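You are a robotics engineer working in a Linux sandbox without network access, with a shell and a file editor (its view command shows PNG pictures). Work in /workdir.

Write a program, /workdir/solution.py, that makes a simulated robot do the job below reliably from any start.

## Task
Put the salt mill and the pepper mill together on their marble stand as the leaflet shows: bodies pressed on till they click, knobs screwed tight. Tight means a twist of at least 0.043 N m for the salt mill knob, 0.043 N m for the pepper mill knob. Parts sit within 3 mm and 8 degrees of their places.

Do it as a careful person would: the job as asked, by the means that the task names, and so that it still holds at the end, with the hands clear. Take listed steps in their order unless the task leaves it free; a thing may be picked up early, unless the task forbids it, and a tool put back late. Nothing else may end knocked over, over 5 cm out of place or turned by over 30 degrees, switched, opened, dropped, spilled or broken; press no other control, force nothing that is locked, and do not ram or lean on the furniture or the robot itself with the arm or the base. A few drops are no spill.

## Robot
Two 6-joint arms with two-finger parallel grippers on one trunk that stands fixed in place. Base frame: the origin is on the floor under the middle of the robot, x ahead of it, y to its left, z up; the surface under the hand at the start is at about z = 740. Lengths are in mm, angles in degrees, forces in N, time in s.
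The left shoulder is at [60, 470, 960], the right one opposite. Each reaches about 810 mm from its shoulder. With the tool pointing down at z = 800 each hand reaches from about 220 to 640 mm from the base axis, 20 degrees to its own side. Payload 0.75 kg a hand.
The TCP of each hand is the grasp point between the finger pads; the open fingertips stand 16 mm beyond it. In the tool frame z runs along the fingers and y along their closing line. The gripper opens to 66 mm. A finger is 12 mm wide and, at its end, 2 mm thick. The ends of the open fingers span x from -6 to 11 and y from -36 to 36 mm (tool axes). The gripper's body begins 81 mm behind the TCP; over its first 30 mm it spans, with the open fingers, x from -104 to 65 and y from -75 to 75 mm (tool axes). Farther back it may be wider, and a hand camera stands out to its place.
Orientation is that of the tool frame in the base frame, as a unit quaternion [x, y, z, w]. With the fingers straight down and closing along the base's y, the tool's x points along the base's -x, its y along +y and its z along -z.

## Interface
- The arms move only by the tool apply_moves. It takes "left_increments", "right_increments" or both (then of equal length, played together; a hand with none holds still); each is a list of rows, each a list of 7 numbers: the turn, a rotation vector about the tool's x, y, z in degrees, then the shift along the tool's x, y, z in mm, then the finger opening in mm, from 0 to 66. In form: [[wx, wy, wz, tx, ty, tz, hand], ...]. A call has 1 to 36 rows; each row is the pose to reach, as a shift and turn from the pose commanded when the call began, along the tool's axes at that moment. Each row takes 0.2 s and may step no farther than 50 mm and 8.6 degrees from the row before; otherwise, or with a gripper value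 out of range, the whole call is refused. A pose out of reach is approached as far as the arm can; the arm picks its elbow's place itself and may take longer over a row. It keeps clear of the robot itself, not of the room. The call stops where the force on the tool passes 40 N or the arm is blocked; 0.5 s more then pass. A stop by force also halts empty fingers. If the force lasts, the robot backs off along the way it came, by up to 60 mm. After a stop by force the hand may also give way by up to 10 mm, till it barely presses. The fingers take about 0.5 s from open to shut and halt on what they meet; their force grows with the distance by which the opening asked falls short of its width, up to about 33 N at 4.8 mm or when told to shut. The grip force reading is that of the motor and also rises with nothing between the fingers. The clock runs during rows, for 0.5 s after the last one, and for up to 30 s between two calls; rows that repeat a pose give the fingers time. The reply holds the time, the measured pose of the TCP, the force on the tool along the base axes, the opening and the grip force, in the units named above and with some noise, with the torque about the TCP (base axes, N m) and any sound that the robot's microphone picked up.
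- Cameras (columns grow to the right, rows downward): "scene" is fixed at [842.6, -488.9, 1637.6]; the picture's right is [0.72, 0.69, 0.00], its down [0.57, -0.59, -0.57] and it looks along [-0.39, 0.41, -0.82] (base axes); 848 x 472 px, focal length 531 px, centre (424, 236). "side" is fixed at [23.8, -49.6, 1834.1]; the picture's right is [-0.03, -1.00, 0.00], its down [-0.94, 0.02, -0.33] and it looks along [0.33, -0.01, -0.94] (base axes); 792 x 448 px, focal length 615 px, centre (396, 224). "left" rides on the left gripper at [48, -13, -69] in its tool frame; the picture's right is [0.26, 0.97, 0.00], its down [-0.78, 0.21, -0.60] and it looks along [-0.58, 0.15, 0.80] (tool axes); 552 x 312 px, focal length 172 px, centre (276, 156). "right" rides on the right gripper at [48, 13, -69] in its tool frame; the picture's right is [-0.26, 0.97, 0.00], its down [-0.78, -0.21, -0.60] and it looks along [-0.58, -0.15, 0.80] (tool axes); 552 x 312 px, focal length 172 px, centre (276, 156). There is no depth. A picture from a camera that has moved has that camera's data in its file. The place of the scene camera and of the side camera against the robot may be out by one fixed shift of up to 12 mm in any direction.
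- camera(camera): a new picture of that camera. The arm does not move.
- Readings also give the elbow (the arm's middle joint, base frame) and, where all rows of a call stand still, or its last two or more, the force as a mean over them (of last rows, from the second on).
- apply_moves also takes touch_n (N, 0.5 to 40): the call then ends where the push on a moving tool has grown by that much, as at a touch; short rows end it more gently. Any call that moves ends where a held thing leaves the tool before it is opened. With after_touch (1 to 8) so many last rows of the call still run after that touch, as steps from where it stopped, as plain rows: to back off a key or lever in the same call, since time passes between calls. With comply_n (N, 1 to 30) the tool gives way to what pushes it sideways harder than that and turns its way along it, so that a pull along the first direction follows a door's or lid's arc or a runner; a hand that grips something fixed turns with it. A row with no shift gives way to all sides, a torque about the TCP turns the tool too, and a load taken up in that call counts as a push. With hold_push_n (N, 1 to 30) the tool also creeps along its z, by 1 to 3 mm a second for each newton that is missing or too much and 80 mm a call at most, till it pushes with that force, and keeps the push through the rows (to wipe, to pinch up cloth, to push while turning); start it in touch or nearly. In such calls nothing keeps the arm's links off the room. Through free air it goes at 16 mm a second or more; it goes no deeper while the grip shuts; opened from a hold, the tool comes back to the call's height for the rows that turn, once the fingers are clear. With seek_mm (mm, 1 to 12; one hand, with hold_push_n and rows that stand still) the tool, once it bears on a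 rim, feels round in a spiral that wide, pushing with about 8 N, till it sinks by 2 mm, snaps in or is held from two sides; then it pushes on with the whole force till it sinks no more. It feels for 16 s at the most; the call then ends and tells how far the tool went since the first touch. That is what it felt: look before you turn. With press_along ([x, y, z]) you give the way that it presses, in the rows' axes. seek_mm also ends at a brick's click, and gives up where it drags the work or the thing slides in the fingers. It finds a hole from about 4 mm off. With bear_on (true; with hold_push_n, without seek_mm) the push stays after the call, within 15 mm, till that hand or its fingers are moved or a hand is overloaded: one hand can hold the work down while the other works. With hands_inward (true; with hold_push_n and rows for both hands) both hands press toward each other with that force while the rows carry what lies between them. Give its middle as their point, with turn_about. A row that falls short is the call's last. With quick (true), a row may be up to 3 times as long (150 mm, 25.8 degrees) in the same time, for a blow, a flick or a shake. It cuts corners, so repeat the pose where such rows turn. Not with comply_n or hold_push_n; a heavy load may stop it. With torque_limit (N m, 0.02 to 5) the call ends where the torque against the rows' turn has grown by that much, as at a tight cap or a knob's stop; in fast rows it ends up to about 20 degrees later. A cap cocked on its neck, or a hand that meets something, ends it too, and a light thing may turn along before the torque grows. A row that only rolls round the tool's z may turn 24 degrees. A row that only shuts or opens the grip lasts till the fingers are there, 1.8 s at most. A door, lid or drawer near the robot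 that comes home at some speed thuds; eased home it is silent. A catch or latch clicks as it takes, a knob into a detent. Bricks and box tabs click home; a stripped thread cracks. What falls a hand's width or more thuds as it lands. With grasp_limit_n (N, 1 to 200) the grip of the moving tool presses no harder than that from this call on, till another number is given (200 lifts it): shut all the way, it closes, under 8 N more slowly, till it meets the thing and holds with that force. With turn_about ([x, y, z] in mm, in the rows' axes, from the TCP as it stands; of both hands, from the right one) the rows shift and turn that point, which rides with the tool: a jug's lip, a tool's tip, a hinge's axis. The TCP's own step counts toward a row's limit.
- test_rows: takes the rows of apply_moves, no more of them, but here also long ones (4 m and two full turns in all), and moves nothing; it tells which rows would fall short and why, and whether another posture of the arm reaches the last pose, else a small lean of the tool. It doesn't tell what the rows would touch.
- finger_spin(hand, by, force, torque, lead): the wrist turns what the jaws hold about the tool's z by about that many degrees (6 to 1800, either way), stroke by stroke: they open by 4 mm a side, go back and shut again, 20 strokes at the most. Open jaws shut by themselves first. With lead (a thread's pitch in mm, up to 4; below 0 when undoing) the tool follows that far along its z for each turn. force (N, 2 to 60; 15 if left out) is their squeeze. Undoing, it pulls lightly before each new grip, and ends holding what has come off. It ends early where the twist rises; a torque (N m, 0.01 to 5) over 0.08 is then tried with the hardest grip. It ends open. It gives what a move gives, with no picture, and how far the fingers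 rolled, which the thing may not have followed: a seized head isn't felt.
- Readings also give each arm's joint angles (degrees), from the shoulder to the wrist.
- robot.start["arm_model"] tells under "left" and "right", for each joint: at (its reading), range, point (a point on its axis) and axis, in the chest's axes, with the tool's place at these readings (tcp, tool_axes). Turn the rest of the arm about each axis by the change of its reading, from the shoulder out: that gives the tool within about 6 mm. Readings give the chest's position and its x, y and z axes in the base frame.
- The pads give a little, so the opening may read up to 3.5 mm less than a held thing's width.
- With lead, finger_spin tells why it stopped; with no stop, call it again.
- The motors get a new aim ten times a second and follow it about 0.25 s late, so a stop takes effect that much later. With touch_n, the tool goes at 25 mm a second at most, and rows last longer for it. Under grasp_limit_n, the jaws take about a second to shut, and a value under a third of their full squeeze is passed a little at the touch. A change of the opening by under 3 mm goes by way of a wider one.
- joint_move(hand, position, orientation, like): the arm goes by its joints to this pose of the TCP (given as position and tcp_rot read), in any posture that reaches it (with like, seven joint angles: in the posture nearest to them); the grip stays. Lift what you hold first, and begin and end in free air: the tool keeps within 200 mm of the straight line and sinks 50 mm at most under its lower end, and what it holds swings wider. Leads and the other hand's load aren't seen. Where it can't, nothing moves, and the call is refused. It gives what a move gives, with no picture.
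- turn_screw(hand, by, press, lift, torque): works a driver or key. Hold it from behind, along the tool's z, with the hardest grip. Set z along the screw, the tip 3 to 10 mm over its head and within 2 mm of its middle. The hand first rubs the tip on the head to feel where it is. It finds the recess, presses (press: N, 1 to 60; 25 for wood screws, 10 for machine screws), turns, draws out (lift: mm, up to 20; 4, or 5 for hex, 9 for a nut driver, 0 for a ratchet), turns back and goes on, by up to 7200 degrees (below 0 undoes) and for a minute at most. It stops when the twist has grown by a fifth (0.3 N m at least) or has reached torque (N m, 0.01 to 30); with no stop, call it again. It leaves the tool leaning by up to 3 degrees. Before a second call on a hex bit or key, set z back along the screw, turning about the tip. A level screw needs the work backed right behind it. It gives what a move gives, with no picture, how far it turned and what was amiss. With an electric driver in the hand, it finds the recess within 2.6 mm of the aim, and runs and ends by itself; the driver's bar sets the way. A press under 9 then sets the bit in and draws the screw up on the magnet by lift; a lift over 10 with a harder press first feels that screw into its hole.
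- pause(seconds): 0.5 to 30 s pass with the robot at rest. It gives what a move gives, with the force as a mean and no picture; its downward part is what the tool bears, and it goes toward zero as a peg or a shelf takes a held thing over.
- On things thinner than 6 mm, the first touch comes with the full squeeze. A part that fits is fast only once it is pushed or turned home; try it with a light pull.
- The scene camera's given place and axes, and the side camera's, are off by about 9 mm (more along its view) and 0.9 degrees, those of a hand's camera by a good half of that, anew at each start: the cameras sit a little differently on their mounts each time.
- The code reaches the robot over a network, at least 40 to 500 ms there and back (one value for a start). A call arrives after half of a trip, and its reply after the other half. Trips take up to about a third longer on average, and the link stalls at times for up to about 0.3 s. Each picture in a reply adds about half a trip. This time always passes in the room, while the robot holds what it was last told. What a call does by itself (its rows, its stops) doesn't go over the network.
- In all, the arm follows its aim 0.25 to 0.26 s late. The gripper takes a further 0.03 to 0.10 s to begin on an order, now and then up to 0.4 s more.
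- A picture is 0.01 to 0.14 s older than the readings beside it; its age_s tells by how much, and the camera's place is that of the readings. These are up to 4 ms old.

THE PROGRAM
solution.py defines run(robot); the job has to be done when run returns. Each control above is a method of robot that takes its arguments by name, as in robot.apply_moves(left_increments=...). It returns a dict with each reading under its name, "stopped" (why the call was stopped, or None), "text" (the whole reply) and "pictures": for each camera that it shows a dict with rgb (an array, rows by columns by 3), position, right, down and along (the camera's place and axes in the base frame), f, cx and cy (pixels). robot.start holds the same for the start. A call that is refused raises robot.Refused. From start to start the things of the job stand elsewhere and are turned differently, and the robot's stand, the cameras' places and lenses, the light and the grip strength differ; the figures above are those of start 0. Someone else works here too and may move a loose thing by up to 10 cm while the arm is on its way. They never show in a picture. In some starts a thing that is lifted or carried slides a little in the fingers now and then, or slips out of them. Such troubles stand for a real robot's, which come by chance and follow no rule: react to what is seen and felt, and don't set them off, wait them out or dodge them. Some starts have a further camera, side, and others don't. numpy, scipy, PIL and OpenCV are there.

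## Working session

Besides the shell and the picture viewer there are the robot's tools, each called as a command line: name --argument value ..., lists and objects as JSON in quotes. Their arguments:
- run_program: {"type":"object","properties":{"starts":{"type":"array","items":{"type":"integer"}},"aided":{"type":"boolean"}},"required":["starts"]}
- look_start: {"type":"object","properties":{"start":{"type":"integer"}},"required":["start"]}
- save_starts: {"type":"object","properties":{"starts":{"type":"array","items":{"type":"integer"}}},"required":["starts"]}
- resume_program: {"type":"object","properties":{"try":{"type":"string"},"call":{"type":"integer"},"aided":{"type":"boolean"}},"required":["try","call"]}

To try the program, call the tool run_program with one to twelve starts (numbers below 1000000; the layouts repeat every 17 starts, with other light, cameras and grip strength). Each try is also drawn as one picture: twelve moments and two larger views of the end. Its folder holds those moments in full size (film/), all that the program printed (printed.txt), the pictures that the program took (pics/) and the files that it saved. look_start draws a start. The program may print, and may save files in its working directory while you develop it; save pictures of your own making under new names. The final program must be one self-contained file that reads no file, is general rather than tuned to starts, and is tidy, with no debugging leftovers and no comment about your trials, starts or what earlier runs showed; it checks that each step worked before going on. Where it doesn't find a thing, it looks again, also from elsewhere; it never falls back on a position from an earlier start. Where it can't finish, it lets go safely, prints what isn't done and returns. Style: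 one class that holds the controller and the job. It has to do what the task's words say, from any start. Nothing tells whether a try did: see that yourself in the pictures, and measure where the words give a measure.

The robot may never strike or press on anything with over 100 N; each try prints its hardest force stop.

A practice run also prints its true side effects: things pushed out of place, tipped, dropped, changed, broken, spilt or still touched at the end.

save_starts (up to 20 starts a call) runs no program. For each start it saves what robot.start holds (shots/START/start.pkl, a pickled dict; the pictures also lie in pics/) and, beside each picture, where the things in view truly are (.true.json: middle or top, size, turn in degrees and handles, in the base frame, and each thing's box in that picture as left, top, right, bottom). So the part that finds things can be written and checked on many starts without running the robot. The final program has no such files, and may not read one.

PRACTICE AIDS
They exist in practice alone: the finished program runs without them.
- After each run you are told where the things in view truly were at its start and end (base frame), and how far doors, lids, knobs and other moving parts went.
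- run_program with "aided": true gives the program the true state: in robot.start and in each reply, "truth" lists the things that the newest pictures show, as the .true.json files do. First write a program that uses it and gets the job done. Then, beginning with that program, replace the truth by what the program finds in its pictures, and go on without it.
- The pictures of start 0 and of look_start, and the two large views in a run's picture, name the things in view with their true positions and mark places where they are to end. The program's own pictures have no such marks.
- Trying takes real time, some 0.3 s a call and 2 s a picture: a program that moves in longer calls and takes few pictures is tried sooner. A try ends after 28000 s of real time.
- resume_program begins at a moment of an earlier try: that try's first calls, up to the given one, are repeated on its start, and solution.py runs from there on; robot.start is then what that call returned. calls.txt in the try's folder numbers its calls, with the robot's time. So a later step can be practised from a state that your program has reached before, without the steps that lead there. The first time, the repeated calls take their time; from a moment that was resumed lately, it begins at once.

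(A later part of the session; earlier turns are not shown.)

```bash
cd /workdir/dev; ls; wc -l src/*; python lint.py
```

```text
__pycache__
ba.pkl
ba.py
base.py
build.py
cal.pkl
calls.py
crop.py
crops.py
crops2.py
data.py
e1.py
e60.py
e61.py
ed.py
em.py
ev.py
exp.py
fing.pkl
fing.py
fing2.pkl
fitlag.py
flip.py
insp.py
jl.py
kid.py
kin.py
lay.py
lint.py
mem.py
mem2.py
mem3.py
moved.py
multi.py
mz.py
notight.py
off.py
ov.py
pnp.py
prep.py
replay.py
s1.py
shfit.py
sid.py
snap
snap.py
snapall.py
src
src_035
src_036
src_037
src_038
src_039
src_040_before
state.py
stop2.py
t10.py
t11.py
t12.py
t13.py
t14.py
t15.py
t16.py
t17.py
t18.py
t19.py
t20.py
t21.py
t22.py
t23.py
t24.py
t25.py
t26.py
t27.py
t28.py
t29.py
t3.py
t30.py
t31.py
t32.py
t33.py
t34.py
t35.py
t36.py
t37.py
t38.py
t39.py
t4.py
t40.py
t41.py
t42.py
t43.py
t44.py
t5.py
t50.py
t51.py
t52.py
t53.py
t54.py
t55.py
t56.py
t57.py
t58.py
t59.py
t6.py
t60.py
t61.py
t62.py
t7.py
t8.py
t9.py
t_fing.py
t_fing2.py
t_kin.py
tr.py
tr2.py
trace.py
view.py
vis0.py
where.py
whole.py
world.py
wrap.py
x1.py
x2.py
x3.py
x4.py
x5.py
x6.py
x7.py
   210 src/a_geom.py
   503 src/b_shape.py
   138 src/c_core.py
   137 src/d_move.py
   485 src/e_see.py
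   258 src/f_plan.py
   594 src/g_job.py
  2325 total
undefined attrs set() unused {'__init__', 'run'}
unused globals set()
long [242, 305, 307, 677, 738, 1370, 1486, 1612, 1638, 1648]
```

```bash
cd /workdir/dev; cat src/e_see.py
```

```text
    # ------------------------------------------------------------ seeing

    def picture(self, arm):
        picture = self.robot.camera(camera=arm.side)["pictures"][arm.side]
        self.doubt(arm.tool, READING_SPREAD)
        view = new_view(picture["rgb"], float(picture["f"]), np.float32([picture["cx"], picture["cy"]]) - 0.5,
                        arm=arm, joints=arm.joints, width=arm.width)
        self.cover(view, self.arms)
        return view

    def cover(self, view, arms):
        """Notes where grippers stand in a picture, and how far off."""
        view.camera = self.frame(view.arm.camera)
        view.cover[:] = np.inf
        for arm in arms:
            own = arm is view.arm
            pieces = [finger for piece in FINGER for finger in both_fingers(piece, view.width if own else arm.width)]
            for piece in pieces + ([] if own else PALM):
                points = apply(invert(view.camera) @ self.frame(arm.tool), piece)
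                if points[:, 2].min() > 5 or own:
                    hull = cv2.convexHull(np.round(project(view, points) * 4).astype(np.int32))
                    layer = cv2.fillConvexPoly(np.zeros(view.cover.shape, np.uint8), hull, 1, shift=2)
                    layer = cv2.polylines(layer, [hull], True, 1, 4, shift=2) > 0
                    view.cover[layer] = np.minimum(view.cover[layer], 0 if own else points[:, 2].mean() - 25)

    def visible(self, view, form, local, but=None):
        """The edges of a shape that no gripper and no known thing hides."""
        edges = edges_of(view, form, local)
        depth = apply(local, form.middle)[2] if form.box is None else edges.points[:, 2]
        edges = keep(edges, in_sight(view, edges.pixels, depth) & (edges.points[:, 2] > 20))
        back, sight = invert(self.frame(view.arm.camera)), apply(local, form.middle)
        for other in self.things:
            place = back @ self.frame(other)
            if other is not but and other.kind in ("board", "stand"):
                eye, points = invert(place)[:3, 3], apply(invert(place), edges.points)
                level = points + (eye - points) * (points[:, 2:] / (points[:, 2:] - eye[2]))
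                over = [(np.abs(some[:, :2]) < other.form.box[1, :2]).all(1) for some in (points, level)]
                edges = keep(edges, over[0] | ~over[1] | (points[:, 2] > 0))
            if other is not but and other.form.solids and len(edges.own):
                middle = apply(place, other.form.middle)
                apart = np.arccos(np.clip(unit(middle) @ unit(sight), -1, 1))
                if apart < 1.3 * (other.form.size / norm(middle) + form.size / norm(sight)):
                    eye, points = invert(place)[:3, 3], apply(invert(place), edges.points)
                    hidden = [blocks(solid, eye - at, points - at) for at, solid in other.form.solids]
                    edges = keep(edges, ~np.any(hidden, 0))
        return edges

    def fit_edges(self, view, node, form, local, spread, steps):
        """Fits a shape to a picture, near a pose in the camera's axes. Gives the match and what it tells."""
        edges, depth = self.visible(view, form, local, node), apply(local, form.middle)[2]
        if len(edges.own) < 10:
            return None
        if steps is None:
            field, codes = detail(view).field, doubled(edges.across)
        else:
            field = np.dstack([cv2.Sobel(steps, cv2.CV_32F, 1, 0), cv2.Sobel(steps, cv2.CV_32F, 0, 1)])
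            codes = -edges.across
        field = field * (view.cover > depth)[..., None]
        step = best_step(view, field, edges.points, codes, point_rates(edges, local), spread, self.random)
        unsure = (form.middle - invert(local)[:3, 3]) * SIZE_SPREAD / form.size * (node.kind in PARTS)
        for window in (2.5, 1.5):
            edges = self.visible(view, form, local @ twist(step), node)
            if len(edges.own) < 10:
                return None
            rates = pixel_rates(view, edges.points, point_rates(edges, local @ twist(step)))
            rates = (edges.across[..., None] * rates).sum(1)
            offsets, weights = find_edges(view, edges, window)
            offsets += rates @ step
            for width in (0.6 * window, 0.4 * window, 0.4 * window):
                trust = weights / (1 + ((offsets - rates @ step) / width) ** 2) ** 2
                information, pull = weigh_edges(rates, edges.across, offsets, trust, unsure)
                step = spread @ np.linalg.solve(np.eye(6) + information @ spread, pull)
        return Record(match=trust.mean() * (1.4 if form.coiled else 1), information=information, pull=pull)

    def track(self, view, node, form=None, steps=None, least=0.22):
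        """Fits a node's edges to a picture and, if they match, takes that in.

        With steps, an image in which the shape is brighter than its ground, the first search uses that.
        Gives the match, from 0 to 1, or None if too little of the node is in sight.
        """
        form = form or node.form
        local, slope = self.relation(node, view.arm.camera)
        middle = apply(local, form.middle)
        beside = np.any(np.abs(middle[:2]) > middle[2] * view.centre / view.focal + 2 * form.size)
        if beside or middle[2] < 30 or form.coiled and middle[2] > 195:
            return None
        fits = [self.fit_edges(view, node, variant, local, slope @ self.cov @ slope.T, steps)
                for variant in {"shaft": SHAFTS, "spring": COILS}.get(node.kind, [form])]
        best = max(filter(None, fits), key=lambda fit: fit.match, default=None)
        if best and best.match > least:
            self.absorb(slope, best.information, best.pull)
        return best and best.match

    def recapture(self, view, thing, nodes):
        """Tracks a thing again, allowing that some nodes are farther off than was thought, if it then matches well."""
        before = self.cov.copy()
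        for node in nodes:
            self.doubt(node, [2, 2, 2, 0.3, 0.3, 0.3])
        match = self.track(view, thing, least=0.38) or 0
        if match <= 0.38:
            self.cov = before
        return match * (match > 0.38)

    def showing(self, view, thing):
        """How many points on a thing's edges are in sight."""
        return len(self.visible(view, thing.form, invert(view.camera) @ self.frame(thing), thing).own)

    # ------------------------------------------------------------ calibrating

    def new_thing(self, kind, frame, spread, mill=None):
        """Adds a thing, or puts back one that was lost, with all that stands on it."""
        thing = next((lost for lost in self.lost if (lost.kind, lost.mill) == (kind, mill)), None)
        if thing:
            self.reset(thing, None, frame, spread)
        else:
            thing = self.new_node(kind, None, frame, spread, form=SHAPES[kind], mill=mill, handled=False)
        thing.fitted, thing.confirmed, thing.merit, thing.turns = False, False, 1, 0
        self.things += [thing] + [other for other in self.lost if other.parent is thing]
        self.lost = [other for other in self.lost if other is not thing and other.parent is not thing]
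        return thing

    def lose(self, thing):
        """Notes that a thing is no longer where it was."""
        self.attach(thing, None)
        self.lost += [other for other in self.things if other is thing or other.parent is thing]
        self.things = [other for other in self.things if other is not thing and other.parent is not thing]

    def miss(self, thing, trouble):
        """Fails, noting that a thing was looked or felt for in vain."""
        self.misses.append((thing.kind, self.frame(thing)[:3, 3]))
        self.lose(thing)
        raise RuntimeError(f"the {thing.kind} {trouble}")

    def all_of(self, kind):
        return [thing for thing in self.things if thing.kind == kind]

    def revisit(self, views):
        """Goes through earlier pictures, each with its arm as it was then."""
        now = [arm.joints for arm in self.arms]
        for view in views:
            self.read_joints(view.arm, view.joints)
            yield view
            view.camera = self.frame(view.arm.camera)
        for arm, joints in zip(self.arms, now):
            self.read_joints(arm, joints)

    def find_fingers(self, arm, views):
        """Places a camera on its hand by the fingers, which stay dark where the rest changes."""
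        brightest = np.sort([view.rgb for view in views], 0)[-3:].mean(0)
        view = new_view(brightest, views[0].focal, views[0].centre, arm=arm)
        view.noise = views[0].noise
        if (self.track(view, arm.tool, finger_shape(views[0].width), -detail(view).image[..., 0], 0.5) or 0) < 0.5:
            raise RuntimeError(f"the {arm.side} camera does not show its fingers as expected")

    def on_plane(self, view, height, step):
        """Where a level grid over the work area lies in a picture, and which of its points are seen."""
        x, y = np.meshgrid(*(np.arange(low, high, step) for low, high in AREA), indexing="ij")
        points = apply(invert(view.camera), np.c_[x.ravel(), y.ravel(), np.full(x.size, height)]).reshape(*x.shape, 3)
        pixels = project(view, points)
        return pixels, in_sight(view, pixels, points[..., 2]) & (points[..., 2] > 20) & (norm(points) < 520)

    def find_boards(self, views):
        """The two boards are the large patches that are redder than the table and as bright."""
        votes, counts = 0, 0.5
        for view in views:
            pixels, seen = self.on_plane(view, BOARD_TOP, 4)
            light, red = np.moveaxis(lookup(detail(view).image, pixels)[..., :2], -1, 0)
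            bright = seen & (light > np.percentile(light[seen], 75) - 0.45)
            view.table_red = np.percentile(red[bright], 15)
            votes, counts = votes + (bright & (lookup(wood(view), pixels) > 0.1)), counts + seen
        patches = cv2.morphologyEx((votes / counts > 0.4).astype(np.uint8), cv2.MORPH_OPEN, np.ones((7, 7)))
        for contour in cv2.findContours(patches, cv2.RETR_EXTERNAL, cv2.CHAIN_APPROX_NONE)[0]:
            corners = cv2.boxPoints(cv2.minAreaRect(contour))[:, ::-1] * 4 + AREA[:, 0]
            short, long = sorted(np.diff(corners[:3], axis=0), key=norm)
            if abs(norm(long) - 270) < 55 and abs(norm(short) - 240) < 55:
                frame = pose([*corners.mean(0), BOARD_TOP], about(2, np.arctan2(long[1], long[0]) / RAD))
                self.new_thing("board", frame, [15, 15, 0.2, 0.1, 0.1, 6])

    def calibrate(self, views):
        """Learns the arms' and cameras' errors from the fingers and the boards."""
        for arm in self.arms:
            self.find_fingers(arm, [view for view in views if view.arm is arm])
        for view in self.revisit(views):
            self.cover(view, [view.arm])
        self.find_boards(views)
        if not self.all_of("board"):
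            raise RuntimeError("the boards are not in sight")
        pairs = [(view, board) for view in views for board in self.all_of("board")]
        pairs.sort(key=lambda pair: -self.showing(*pair))
        for _ in range(2):
            for view, (_, board) in zip(self.revisit([view for view, _ in pairs]), pairs):
                self.track(view, board, steps=wood(view), least=0.35)
        for board, (kind, ahead) in itertools.product(self.all_of("board"), FITTINGS.items()):
            place = pose([0, ahead * np.sign(board.local[0, 1]), 0])
            self.reset(self.new_thing(kind, place, np.zeros(6)), board, place, np.zeros(6))

    # ------------------------------------------------------------ finding

    def clearance_from(self, thing, points):
        """Distance of points from a thing's box or bounding cylinder; below 0 inside it."""
        own, form = apply(invert(self.frame(thing)), points), thing.form
        if form.box is None:
            out = np.stack([norm(own[..., :2]) - np.interp(own[..., 2], *form.girth),
                            np.abs(own[..., 2] - form.height / 2) - form.height / 2], -1)
        else:
            out = np.abs(own - form.box.mean(0)) - (form.box[1] - form.box[0]) / 2
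        return norm(np.maximum(out, 0)) + np.minimum(out.max(-1), 0)

    def ground(self, places):
        """Height of the surface at some places, and how far each is from a step in it."""
        height, margin = np.full(len(places), TABLE), np.full(len(places), 99.0)
        for slab in self.all_of("board") + self.all_of("stand"):
            frame = self.frame(slab)
            out = (np.abs((places[:, :2] - frame[:2, 3]) @ frame[:2, :2]) - slab.form.box[1, :2]).max(1)
            height[out < 0], margin = frame[2, 3], np.minimum(margin, np.abs(out))
        return height, margin

    def unsettle(self, thing, shift, tip):
        """A resting thing may be off sideways by a shift, and be tipped by an angle if it is at an edge."""
        frame = self.frame(thing)
        middle, lying = apply(frame, thing.form.middle), lean(frame) > 70
        if tip and thing.kind != "shaft" and not (thing.handled and 3 < lean(frame) < 177):
            tip *= self.ground(middle[None])[1][0] < (thing.form.size if lying else thing.form.radius + 3)
        spread = [shift, shift, 0.3 + (tip > 0), 0.3 + tip, 0.3 + tip, 1 + 2 * lying]
        self.doubt(thing, spread, invert(frame) @ pose(middle))

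    def resting(self, form, places, tilts):
        """Poses of a part with its middle over some places, tilted about level axes, on what lies there."""
        sizes = norm(tilts)[:, None]
        tilts = unit(tilts) * np.select([sizes < 6, sizes > 172, np.abs(sizes - 90) < 25], [0, 180, form.lying], sizes)
        axes = turn(np.c_[tilts, np.zeros(len(tilts))])
        sine, cosine = norm(axes[:, :2, 2]), axes[:, 2, 2]
        corners = form.solids[0][1].corners
        lowest = (cosine[:, None] * corners[:, 1] - sine[:, None] * corners[:, 0]).min(1)
        origins = places - axes[:, :2, 2] * form.height / 2
        foot = origins + np.where((sine < 0.9)[:, None], unit(axes[:, :2, 2]) * form.radius * (sine > 0.1)[:, None],
                                  places - origins)
        return pose(np.c_[origins, self.ground(foot)[0] - lowest], axes)

    def explain(self, views, things):
        """Takes known things out of the pictures, so that the search for others ignores them."""
        for view in views:
            for thing in things:
                local = invert(view.camera) @ self.frame(thing)
                for corners in thing.form.hulls:
                    points = apply(local, corners)
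                    if points[:, 2].min() > 10:
                        hull = cv2.convexHull(np.round(project(view, points) * 4).astype(np.int32))
                        cv2.fillConvexPoly(view.free, hull, 0, shift=2)
                        cv2.polylines(view.free, [hull], True, 0, 3, shift=2)
            view.clues = {}

    def unexplained(self, views):
        """A 2 mm map of how far each place is from edges that run every way, as those of a part do."""
        total, count = 0, 0.5
        for view in views:
            field = detail(view).field * view.free[..., None]
            mixed = cv2.GaussianBlur(norm(field), (0, 0), 2.5) - norm(cv2.GaussianBlur(field, (0, 0), 2.5))
            pixels, seen = self.on_plane(view, BOARD_TOP + 4, 2)
            free = lookup(view.free, pixels) * seen
            total, count = total + lookup(mixed, pixels) * free, count + free
        return 2 * cv2.distanceTransform((total / count < 0.05).astype(np.uint8), cv2.DIST_L2, 3)

    def match(self, views, form, frames, blur):
        """How well a shape's edges show in the nearest pictures, at poses close to one another."""
        total, count = 0, 25 / (1 + blur) + np.zeros(len(frames))
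        typical = frames[norm(frames[:, :3, 3] - frames[:, :3, 3].mean(0)).argmin()]
        backs = invert(np.array([view.camera for view in views]))
        middles, used = apply(backs @ typical, form.middle), 0
        limits = middles[:, 2:] * views[0].centre / views[0].focal + form.size + 20
        facing = (middles[:, 2] > 50) & (np.abs(middles[:, :2]) < limits).all(1) & (norm(middles) < 480 + form.size)
        for i in np.flatnonzero(facing)[np.argsort(norm(middles[facing]))]:
            view = views[i]
            if used > 5 and form.box is None:
                break
            edges = edges_of(view, form, backs[i] @ typical, 2.5 + 2 * blur)
            rows = (backs[i, :3] @ frames).astype(np.float32).reshape(-1, 4)
            points = (rows[:, :3] @ edges.own.T.astype(np.float32) + rows[:, 3:]).reshape(len(frames), 3, -1)
            values = lookup(clues(view, form.coiled, blur), project(view, points.swapaxes(1, 2))) / np.float32(254)
            codes = doubled(edges.across)
            weights = np.c_[2 * codes, -codes.sum(1), np.zeros(len(codes))].astype(np.float32)
            shown = values[..., 2].mean(1)
            total += shown * (values.reshape(len(frames), -1) @ weights.ravel())
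            count += shown * values[..., 2].sum(1)
            used += values[..., 2].mean() ** 3
        return total / count

    def polish(self, views, kind, frames_of, guess, spread, blurs):
        """Improves the numbers that give a pose by trying others around them."""
        for blur in blurs:
            tries = guess + np.r_[0 * guess[None], self.random.standard_normal((100, len(guess))) * spread]
            frames = frames_of(tries)
            match = self.match(views, SHAPES[kind], frames, blur)
            guess, spread = tries[match.argmax()], spread * 0.6
        return Record(kind=kind, frame=frames[match.argmax()], match=match.max())

    def candidates(self, views, kind, distance, tilts, rest=None):
        """The best poses of a round shape among the places that are still unexplained, and where one was lost."""
        def frames_of(tries):
            if rest is not None:
                return pose(np.c_[tries[:, :2], np.full(len(tries), rest)])
            return self.resting(form, tries[:, :2], tries[:, 2:])

        form = SHAPES[kind]
        step = float(np.clip(form.size / 6, 2.5, 5)) if rest is None else 3.0
        places = np.stack(grid(*(np.arange(low, high - 2, step) for low, high in AREA)), 1)
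        cells = ((places - AREA[:, 0]) / 2).astype(int)
        likely = distance[cells[:, 0], cells[:, 1]] < 0.55 * form.size
        for thing in self.lost:
            if thing.kind == kind:
                likely |= norm(places - apply(self.frame(thing), form.middle)[:2]) < 15
        places = places[likely]
        tiles = np.unique(places // 100, axis=0, return_inverse=True)[1].ravel()
        rows, found = [np.zeros((0, 5))], []
        for tile in np.unique(tiles):
            for tilt in tilts:
                here = places[tiles == tile]
                if 5 < norm(tilt) < 70:
                    here = here[self.ground(here)[1] < form.radius + 2]
                if len(here):
                    guesses = np.c_[here, np.tile(tilt, (len(here), 1))]
                    rows.append(np.c_[guesses, self.match(views, form, frames_of(guesses), 1 if step < 4 else 2)])
        rows = np.concatenate(rows)
        for low, high in ((0, 5), (5, 70), (70, 120), (120, 181)):
            alike = rows[(norm(rows[:, 2:4]) >= low) & (norm(rows[:, 2:4]) < high)]
            for _ in range(14):
                if len(alike) and alike[:, 4].max() > 0.07:
                    guess = alike[alike[:, 4].argmax(), :4]
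                    alike = alike[norm(alike[:, :2] - guess[:2]) > 0.8 * form.size]
                    spread = np.array([0.6 * step] * 2 + [8.0 * (low > 0)] * 2)
                    found.append(self.polish(views, kind, frames_of, guess, spread, (1, 1, 1, 0, 0)))
        return found

    def tone(self, views, frame, radius, height):
        """Mean brightness and colour, against the table's, on a circle round the z of a pose."""
        circle = about(2, np.arange(0, 360, 15))[:, :, 0] * radius + UP * height
        values = []
        for view in views:
            points = apply(invert(view.camera) @ frame, circle)
            pixels = project(view, points)
            seen = (lookup(view.free, pixels[None])[0] > 0) & (points[:, 2] > 50) & (norm(points) < 480)
            values += list(logged(lookup(view.rgb, pixels[None])[0][seen]) - view.table)
        return np.mean(values or [np.zeros(3)], 0)

    def leaflet_candidates(self, views):
        def frames_of(tries):
            return pose(np.c_[tries[:, :2], np.full(len(tries), TABLE + 1.5)],
                        about(2, tries[:, 2]) @ about(1, LEAFLET_LEAN))

        form, found = SHAPES["leaflet"], []
        for heading in range(-12, 13, 4):
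            tries = np.stack(grid(np.arange(480.0, 780, 5), np.arange(-240, 240, 6), [heading]), 1)
            guess = tries[self.match(views, form, frames_of(tries), 2).argmax()]
            found.append(self.polish(views, "leaflet", frames_of, guess, np.array([4, 4, 2.0]), (2, 1, 1, 0)))
        return found

    def stand_candidates(self, views, distance):
        """Poses of the stand from pairs of seats, of which that of the salt mill is the brighter."""
        def frames_of(tries):
            return pose(np.c_[tries[:, :2], np.full(len(tries), STAND_TOP)], about(2, tries[:, 2]))

        seat, found = SHAPES["seat"], []
        seats = self.candidates(views, "seat", distance, STANDING[:1], STAND_TOP)
        for first in sorted(seats, key=lambda fit: -fit.match)[:5]:
            others = first.frame @ pose(about(2, np.arange(0, 360, 0.5)) @ (SEATS["pepper"] - SEATS["salt"]))
            pair = [first.frame, others[self.match(views, seat, others, 1).argmax()]]
            pepper, salt = (frame[:3, 3] for frame in sorted(pair, key=lambda at: self.tone(views, at, 29.4, 5)[0]))
            heading = np.arctan2(*(pepper - salt)[1::-1]) / RAD
            guess = np.r_[(salt - about(2, heading) @ SEATS["salt"])[:2], heading]
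            found.append(self.polish(views, "stand", frames_of, guess, np.ones(3), (1, 0, 0)))
        return found

    def shaft_candidates(self, views):
        """Poses of shafts that stand in the boards' sockets."""
        def frames_of(tries):
            return pose(np.c_[tries, np.full(len(tries), BOARD_TOP + 2)])

        return [self.polish(views, "shaft", frames_of, self.frame(socket)[:2, 3], np.full(2, 3.0), (1, 1, 0, 0))
                for socket in self.all_of("socket")]

    def thing(self, kind, mill=None):
        return next((thing for thing in self.things if (thing.kind, thing.mill) == (kind, mill)), None)

    def missing(self):
        """Kind and mill of each thing whose place is not known."""
        wanted = [("leaflet", None), ("stand", None)] + [(kind, mill) for kind in TONES for mill in SEATS]
        riding = [(thing.kind, thing.mill) for thing in self.lost if thing.parent]
        return [name for name in wanted if not self.thing(*name) and name not in riding]

    def merit(self, views, fit, mill):
        """How likely a fit is to be that mill's part, by its edges, its colour, how it lies and any misses there."""
        if mill is None:
            return fit.match - 0.35
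        circle, *tones = TONES[fit.kind]
        light, yellow = self.tone(views, fit.frame, *circle)[[0, 2]] - tones[list(SEATS).index(mill)]
        own_side = 1e-5 * fit.frame[1, 3] * (1 if mill == "salt" else -1)
        chance = (0.17 if fit.kind == "spring" else 0.25) + (0.15 if fit.kind == "shaft" else 0.04) * (lean(fit.frame) > 1)
        merit = fit.match - chance + own_side - max(abs(light) - 0.27, 0) - 2 * max(abs(yellow) - 0.11, 0)
        return merit * 0.5 ** sum(kind == fit.kind and norm(fit.frame[:3, 3] - at) < 40 for kind, at in self.misses)

    def room_for(self, fit):
        """Whether a fit is clear of the things that are known; only a dropped part can lie on the stand."""
        if fit.kind not in PARTS:
            return True
        axis = apply(fit.frame, np.outer([0.4, 1, 1.6], SHAPES[fit.kind].middle))
        for thing in self.things:
            if thing.kind in PARTS and self.clearance_from(thing, axis).min() < 2:
                return False
            if thing.kind == "stand" and not self.dropped(fit.kind):
                if self.clearance_from(thing, np.r_[axis[1, :2], BOARD_TOP]) < 0:
                    return False
        return True

    def dropped(self, kind):
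        """Whether a part of this kind has been lost after a hand had taken it."""
        return any(thing.kind == kind and thing.handled and not thing.parent for thing in self.lost)

    def choose(self, views, fits):
        """Adds, for the missing things, the fits that are best together and do not overlap."""
        options = [(self.merit(views, fit, mill), fit, mill) for fit in filter(self.room_for, fits)
                   for kind, mill in self.missing() if kind == fit.kind]
        options = [option for option in options if option[0] > 0]
        if not options:
            return
        merits, fits, mills = zip(*options)
        axes = np.array([apply(fit.frame, np.outer([0.4, 1, 1.6], SHAPES[fit.kind].middle)) for fit in fits])
        radii = np.array([getattr(SHAPES[fit.kind], "radius", 0) for fit in fits])
        gaps = norm(axes[:, None, :, None] - axes[None, :, None]).min((2, 3))
        rivals = np.eye(len(fits))[np.argwhere(np.triu(gaps < 0.8 * (radii[:, None] + radii), 1))].sum(1)
        namesakes = [[(fit.kind, mill) == name for fit, mill in zip(fits, mills)] for name in self.missing()]
        chosen = milp(-np.array(merits), integrality=1, constraints=LinearConstraint(np.r_[rivals, namesakes], ub=1)).x
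        known = len(self.things)
        for i in np.flatnonzero(chosen > 0.5):
            thing = self.new_thing(fits[i].kind, fits[i].frame, np.zeros(6), mills[i])
            thing.merit = merits[i]
            upset = thing.kind in PARTS and lean(thing.local) > 1
            self.unsettle(thing, 2, 3 * (upset or thing.kind == "shaft"))
        self.explain(views, self.things[known:])

    def find_way_round(self, views, part):
        """Takes the other end of a part for its top if it then matches the nearer pictures clearly better."""
        matches = np.zeros(2)
        for view in self.revisit(views):
            weight = norm(view.camera[:3, 3] - apply(self.frame(part), part.form.middle)) ** -3
            for way in range(2):
                matches[way] += weight * (self.track(view, part, least=np.inf) or 0)
                self.turn_round(part)
        if matches[1] > 1.1 * matches[0]:
            self.turn_round(part)

    def find_things(self, views, sightings=()):
        """Searches the pictures for all that is missing, then fits the new things to them.

        Sightings are fits that close looks have borne out.
        """
        for view in views:
            view.free = cv2.erode(np.isinf(view.cover).astype(np.uint8), np.ones((3, 3)), borderValue=0)
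            pixels, seen = self.on_plane(view, TABLE, 10)
            bare = logged(lookup(view.rgb, pixels)[seen])
            bare = bare[bare[:, 0] > np.percentile(bare[:, 0], 75) - 0.45]
            view.table = np.median(bare[bare[:, 1] < np.percentile(bare[:, 1], 10) + 0.06], 0)
        known, kinds = len(self.things), {kind for kind, _ in self.missing()}
        grounds = ["board", "socket"] + ["stand"] * any(map(self.dropped, kinds))
        self.explain(views, [thing for thing in self.things if thing.kind not in grounds])
        if "leaflet" in kinds:
            self.choose(views, self.leaflet_candidates(views))
        if "stand" in kinds:
            self.choose(views, self.stand_candidates(views, self.unexplained(views)))
        if "shaft" in kinds:
            self.choose(views, self.shaft_candidates(views))
        self.explain(views, self.all_of("socket"))
        distance, fits = self.unexplained(views), list(sightings)
        for kind, tilts in REST_TILTS.items():
            if kind in dict(self.missing()):
                tumbles = self.dropped(kind) and kind in ONE_WAY_UP
                fits += self.candidates(views, kind, distance, np.r_[tilts, TUMBLED] if tumbles else tilts)
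        self.choose(views, fits)
        for thing in self.things[known:]:
            if thing.kind in ONE_WAY_UP and not thing.parent and (thing.handled or lean(thing.local) > 45):
                self.find_way_round(views, thing)
        for view in self.revisit(views):
            for thing in self.things[known:]:
                if not thing.parent:
                    self.track(view, thing)
        return [thing for thing in self.things[known:] if thing.kind in PARTS and not thing.parent]
```

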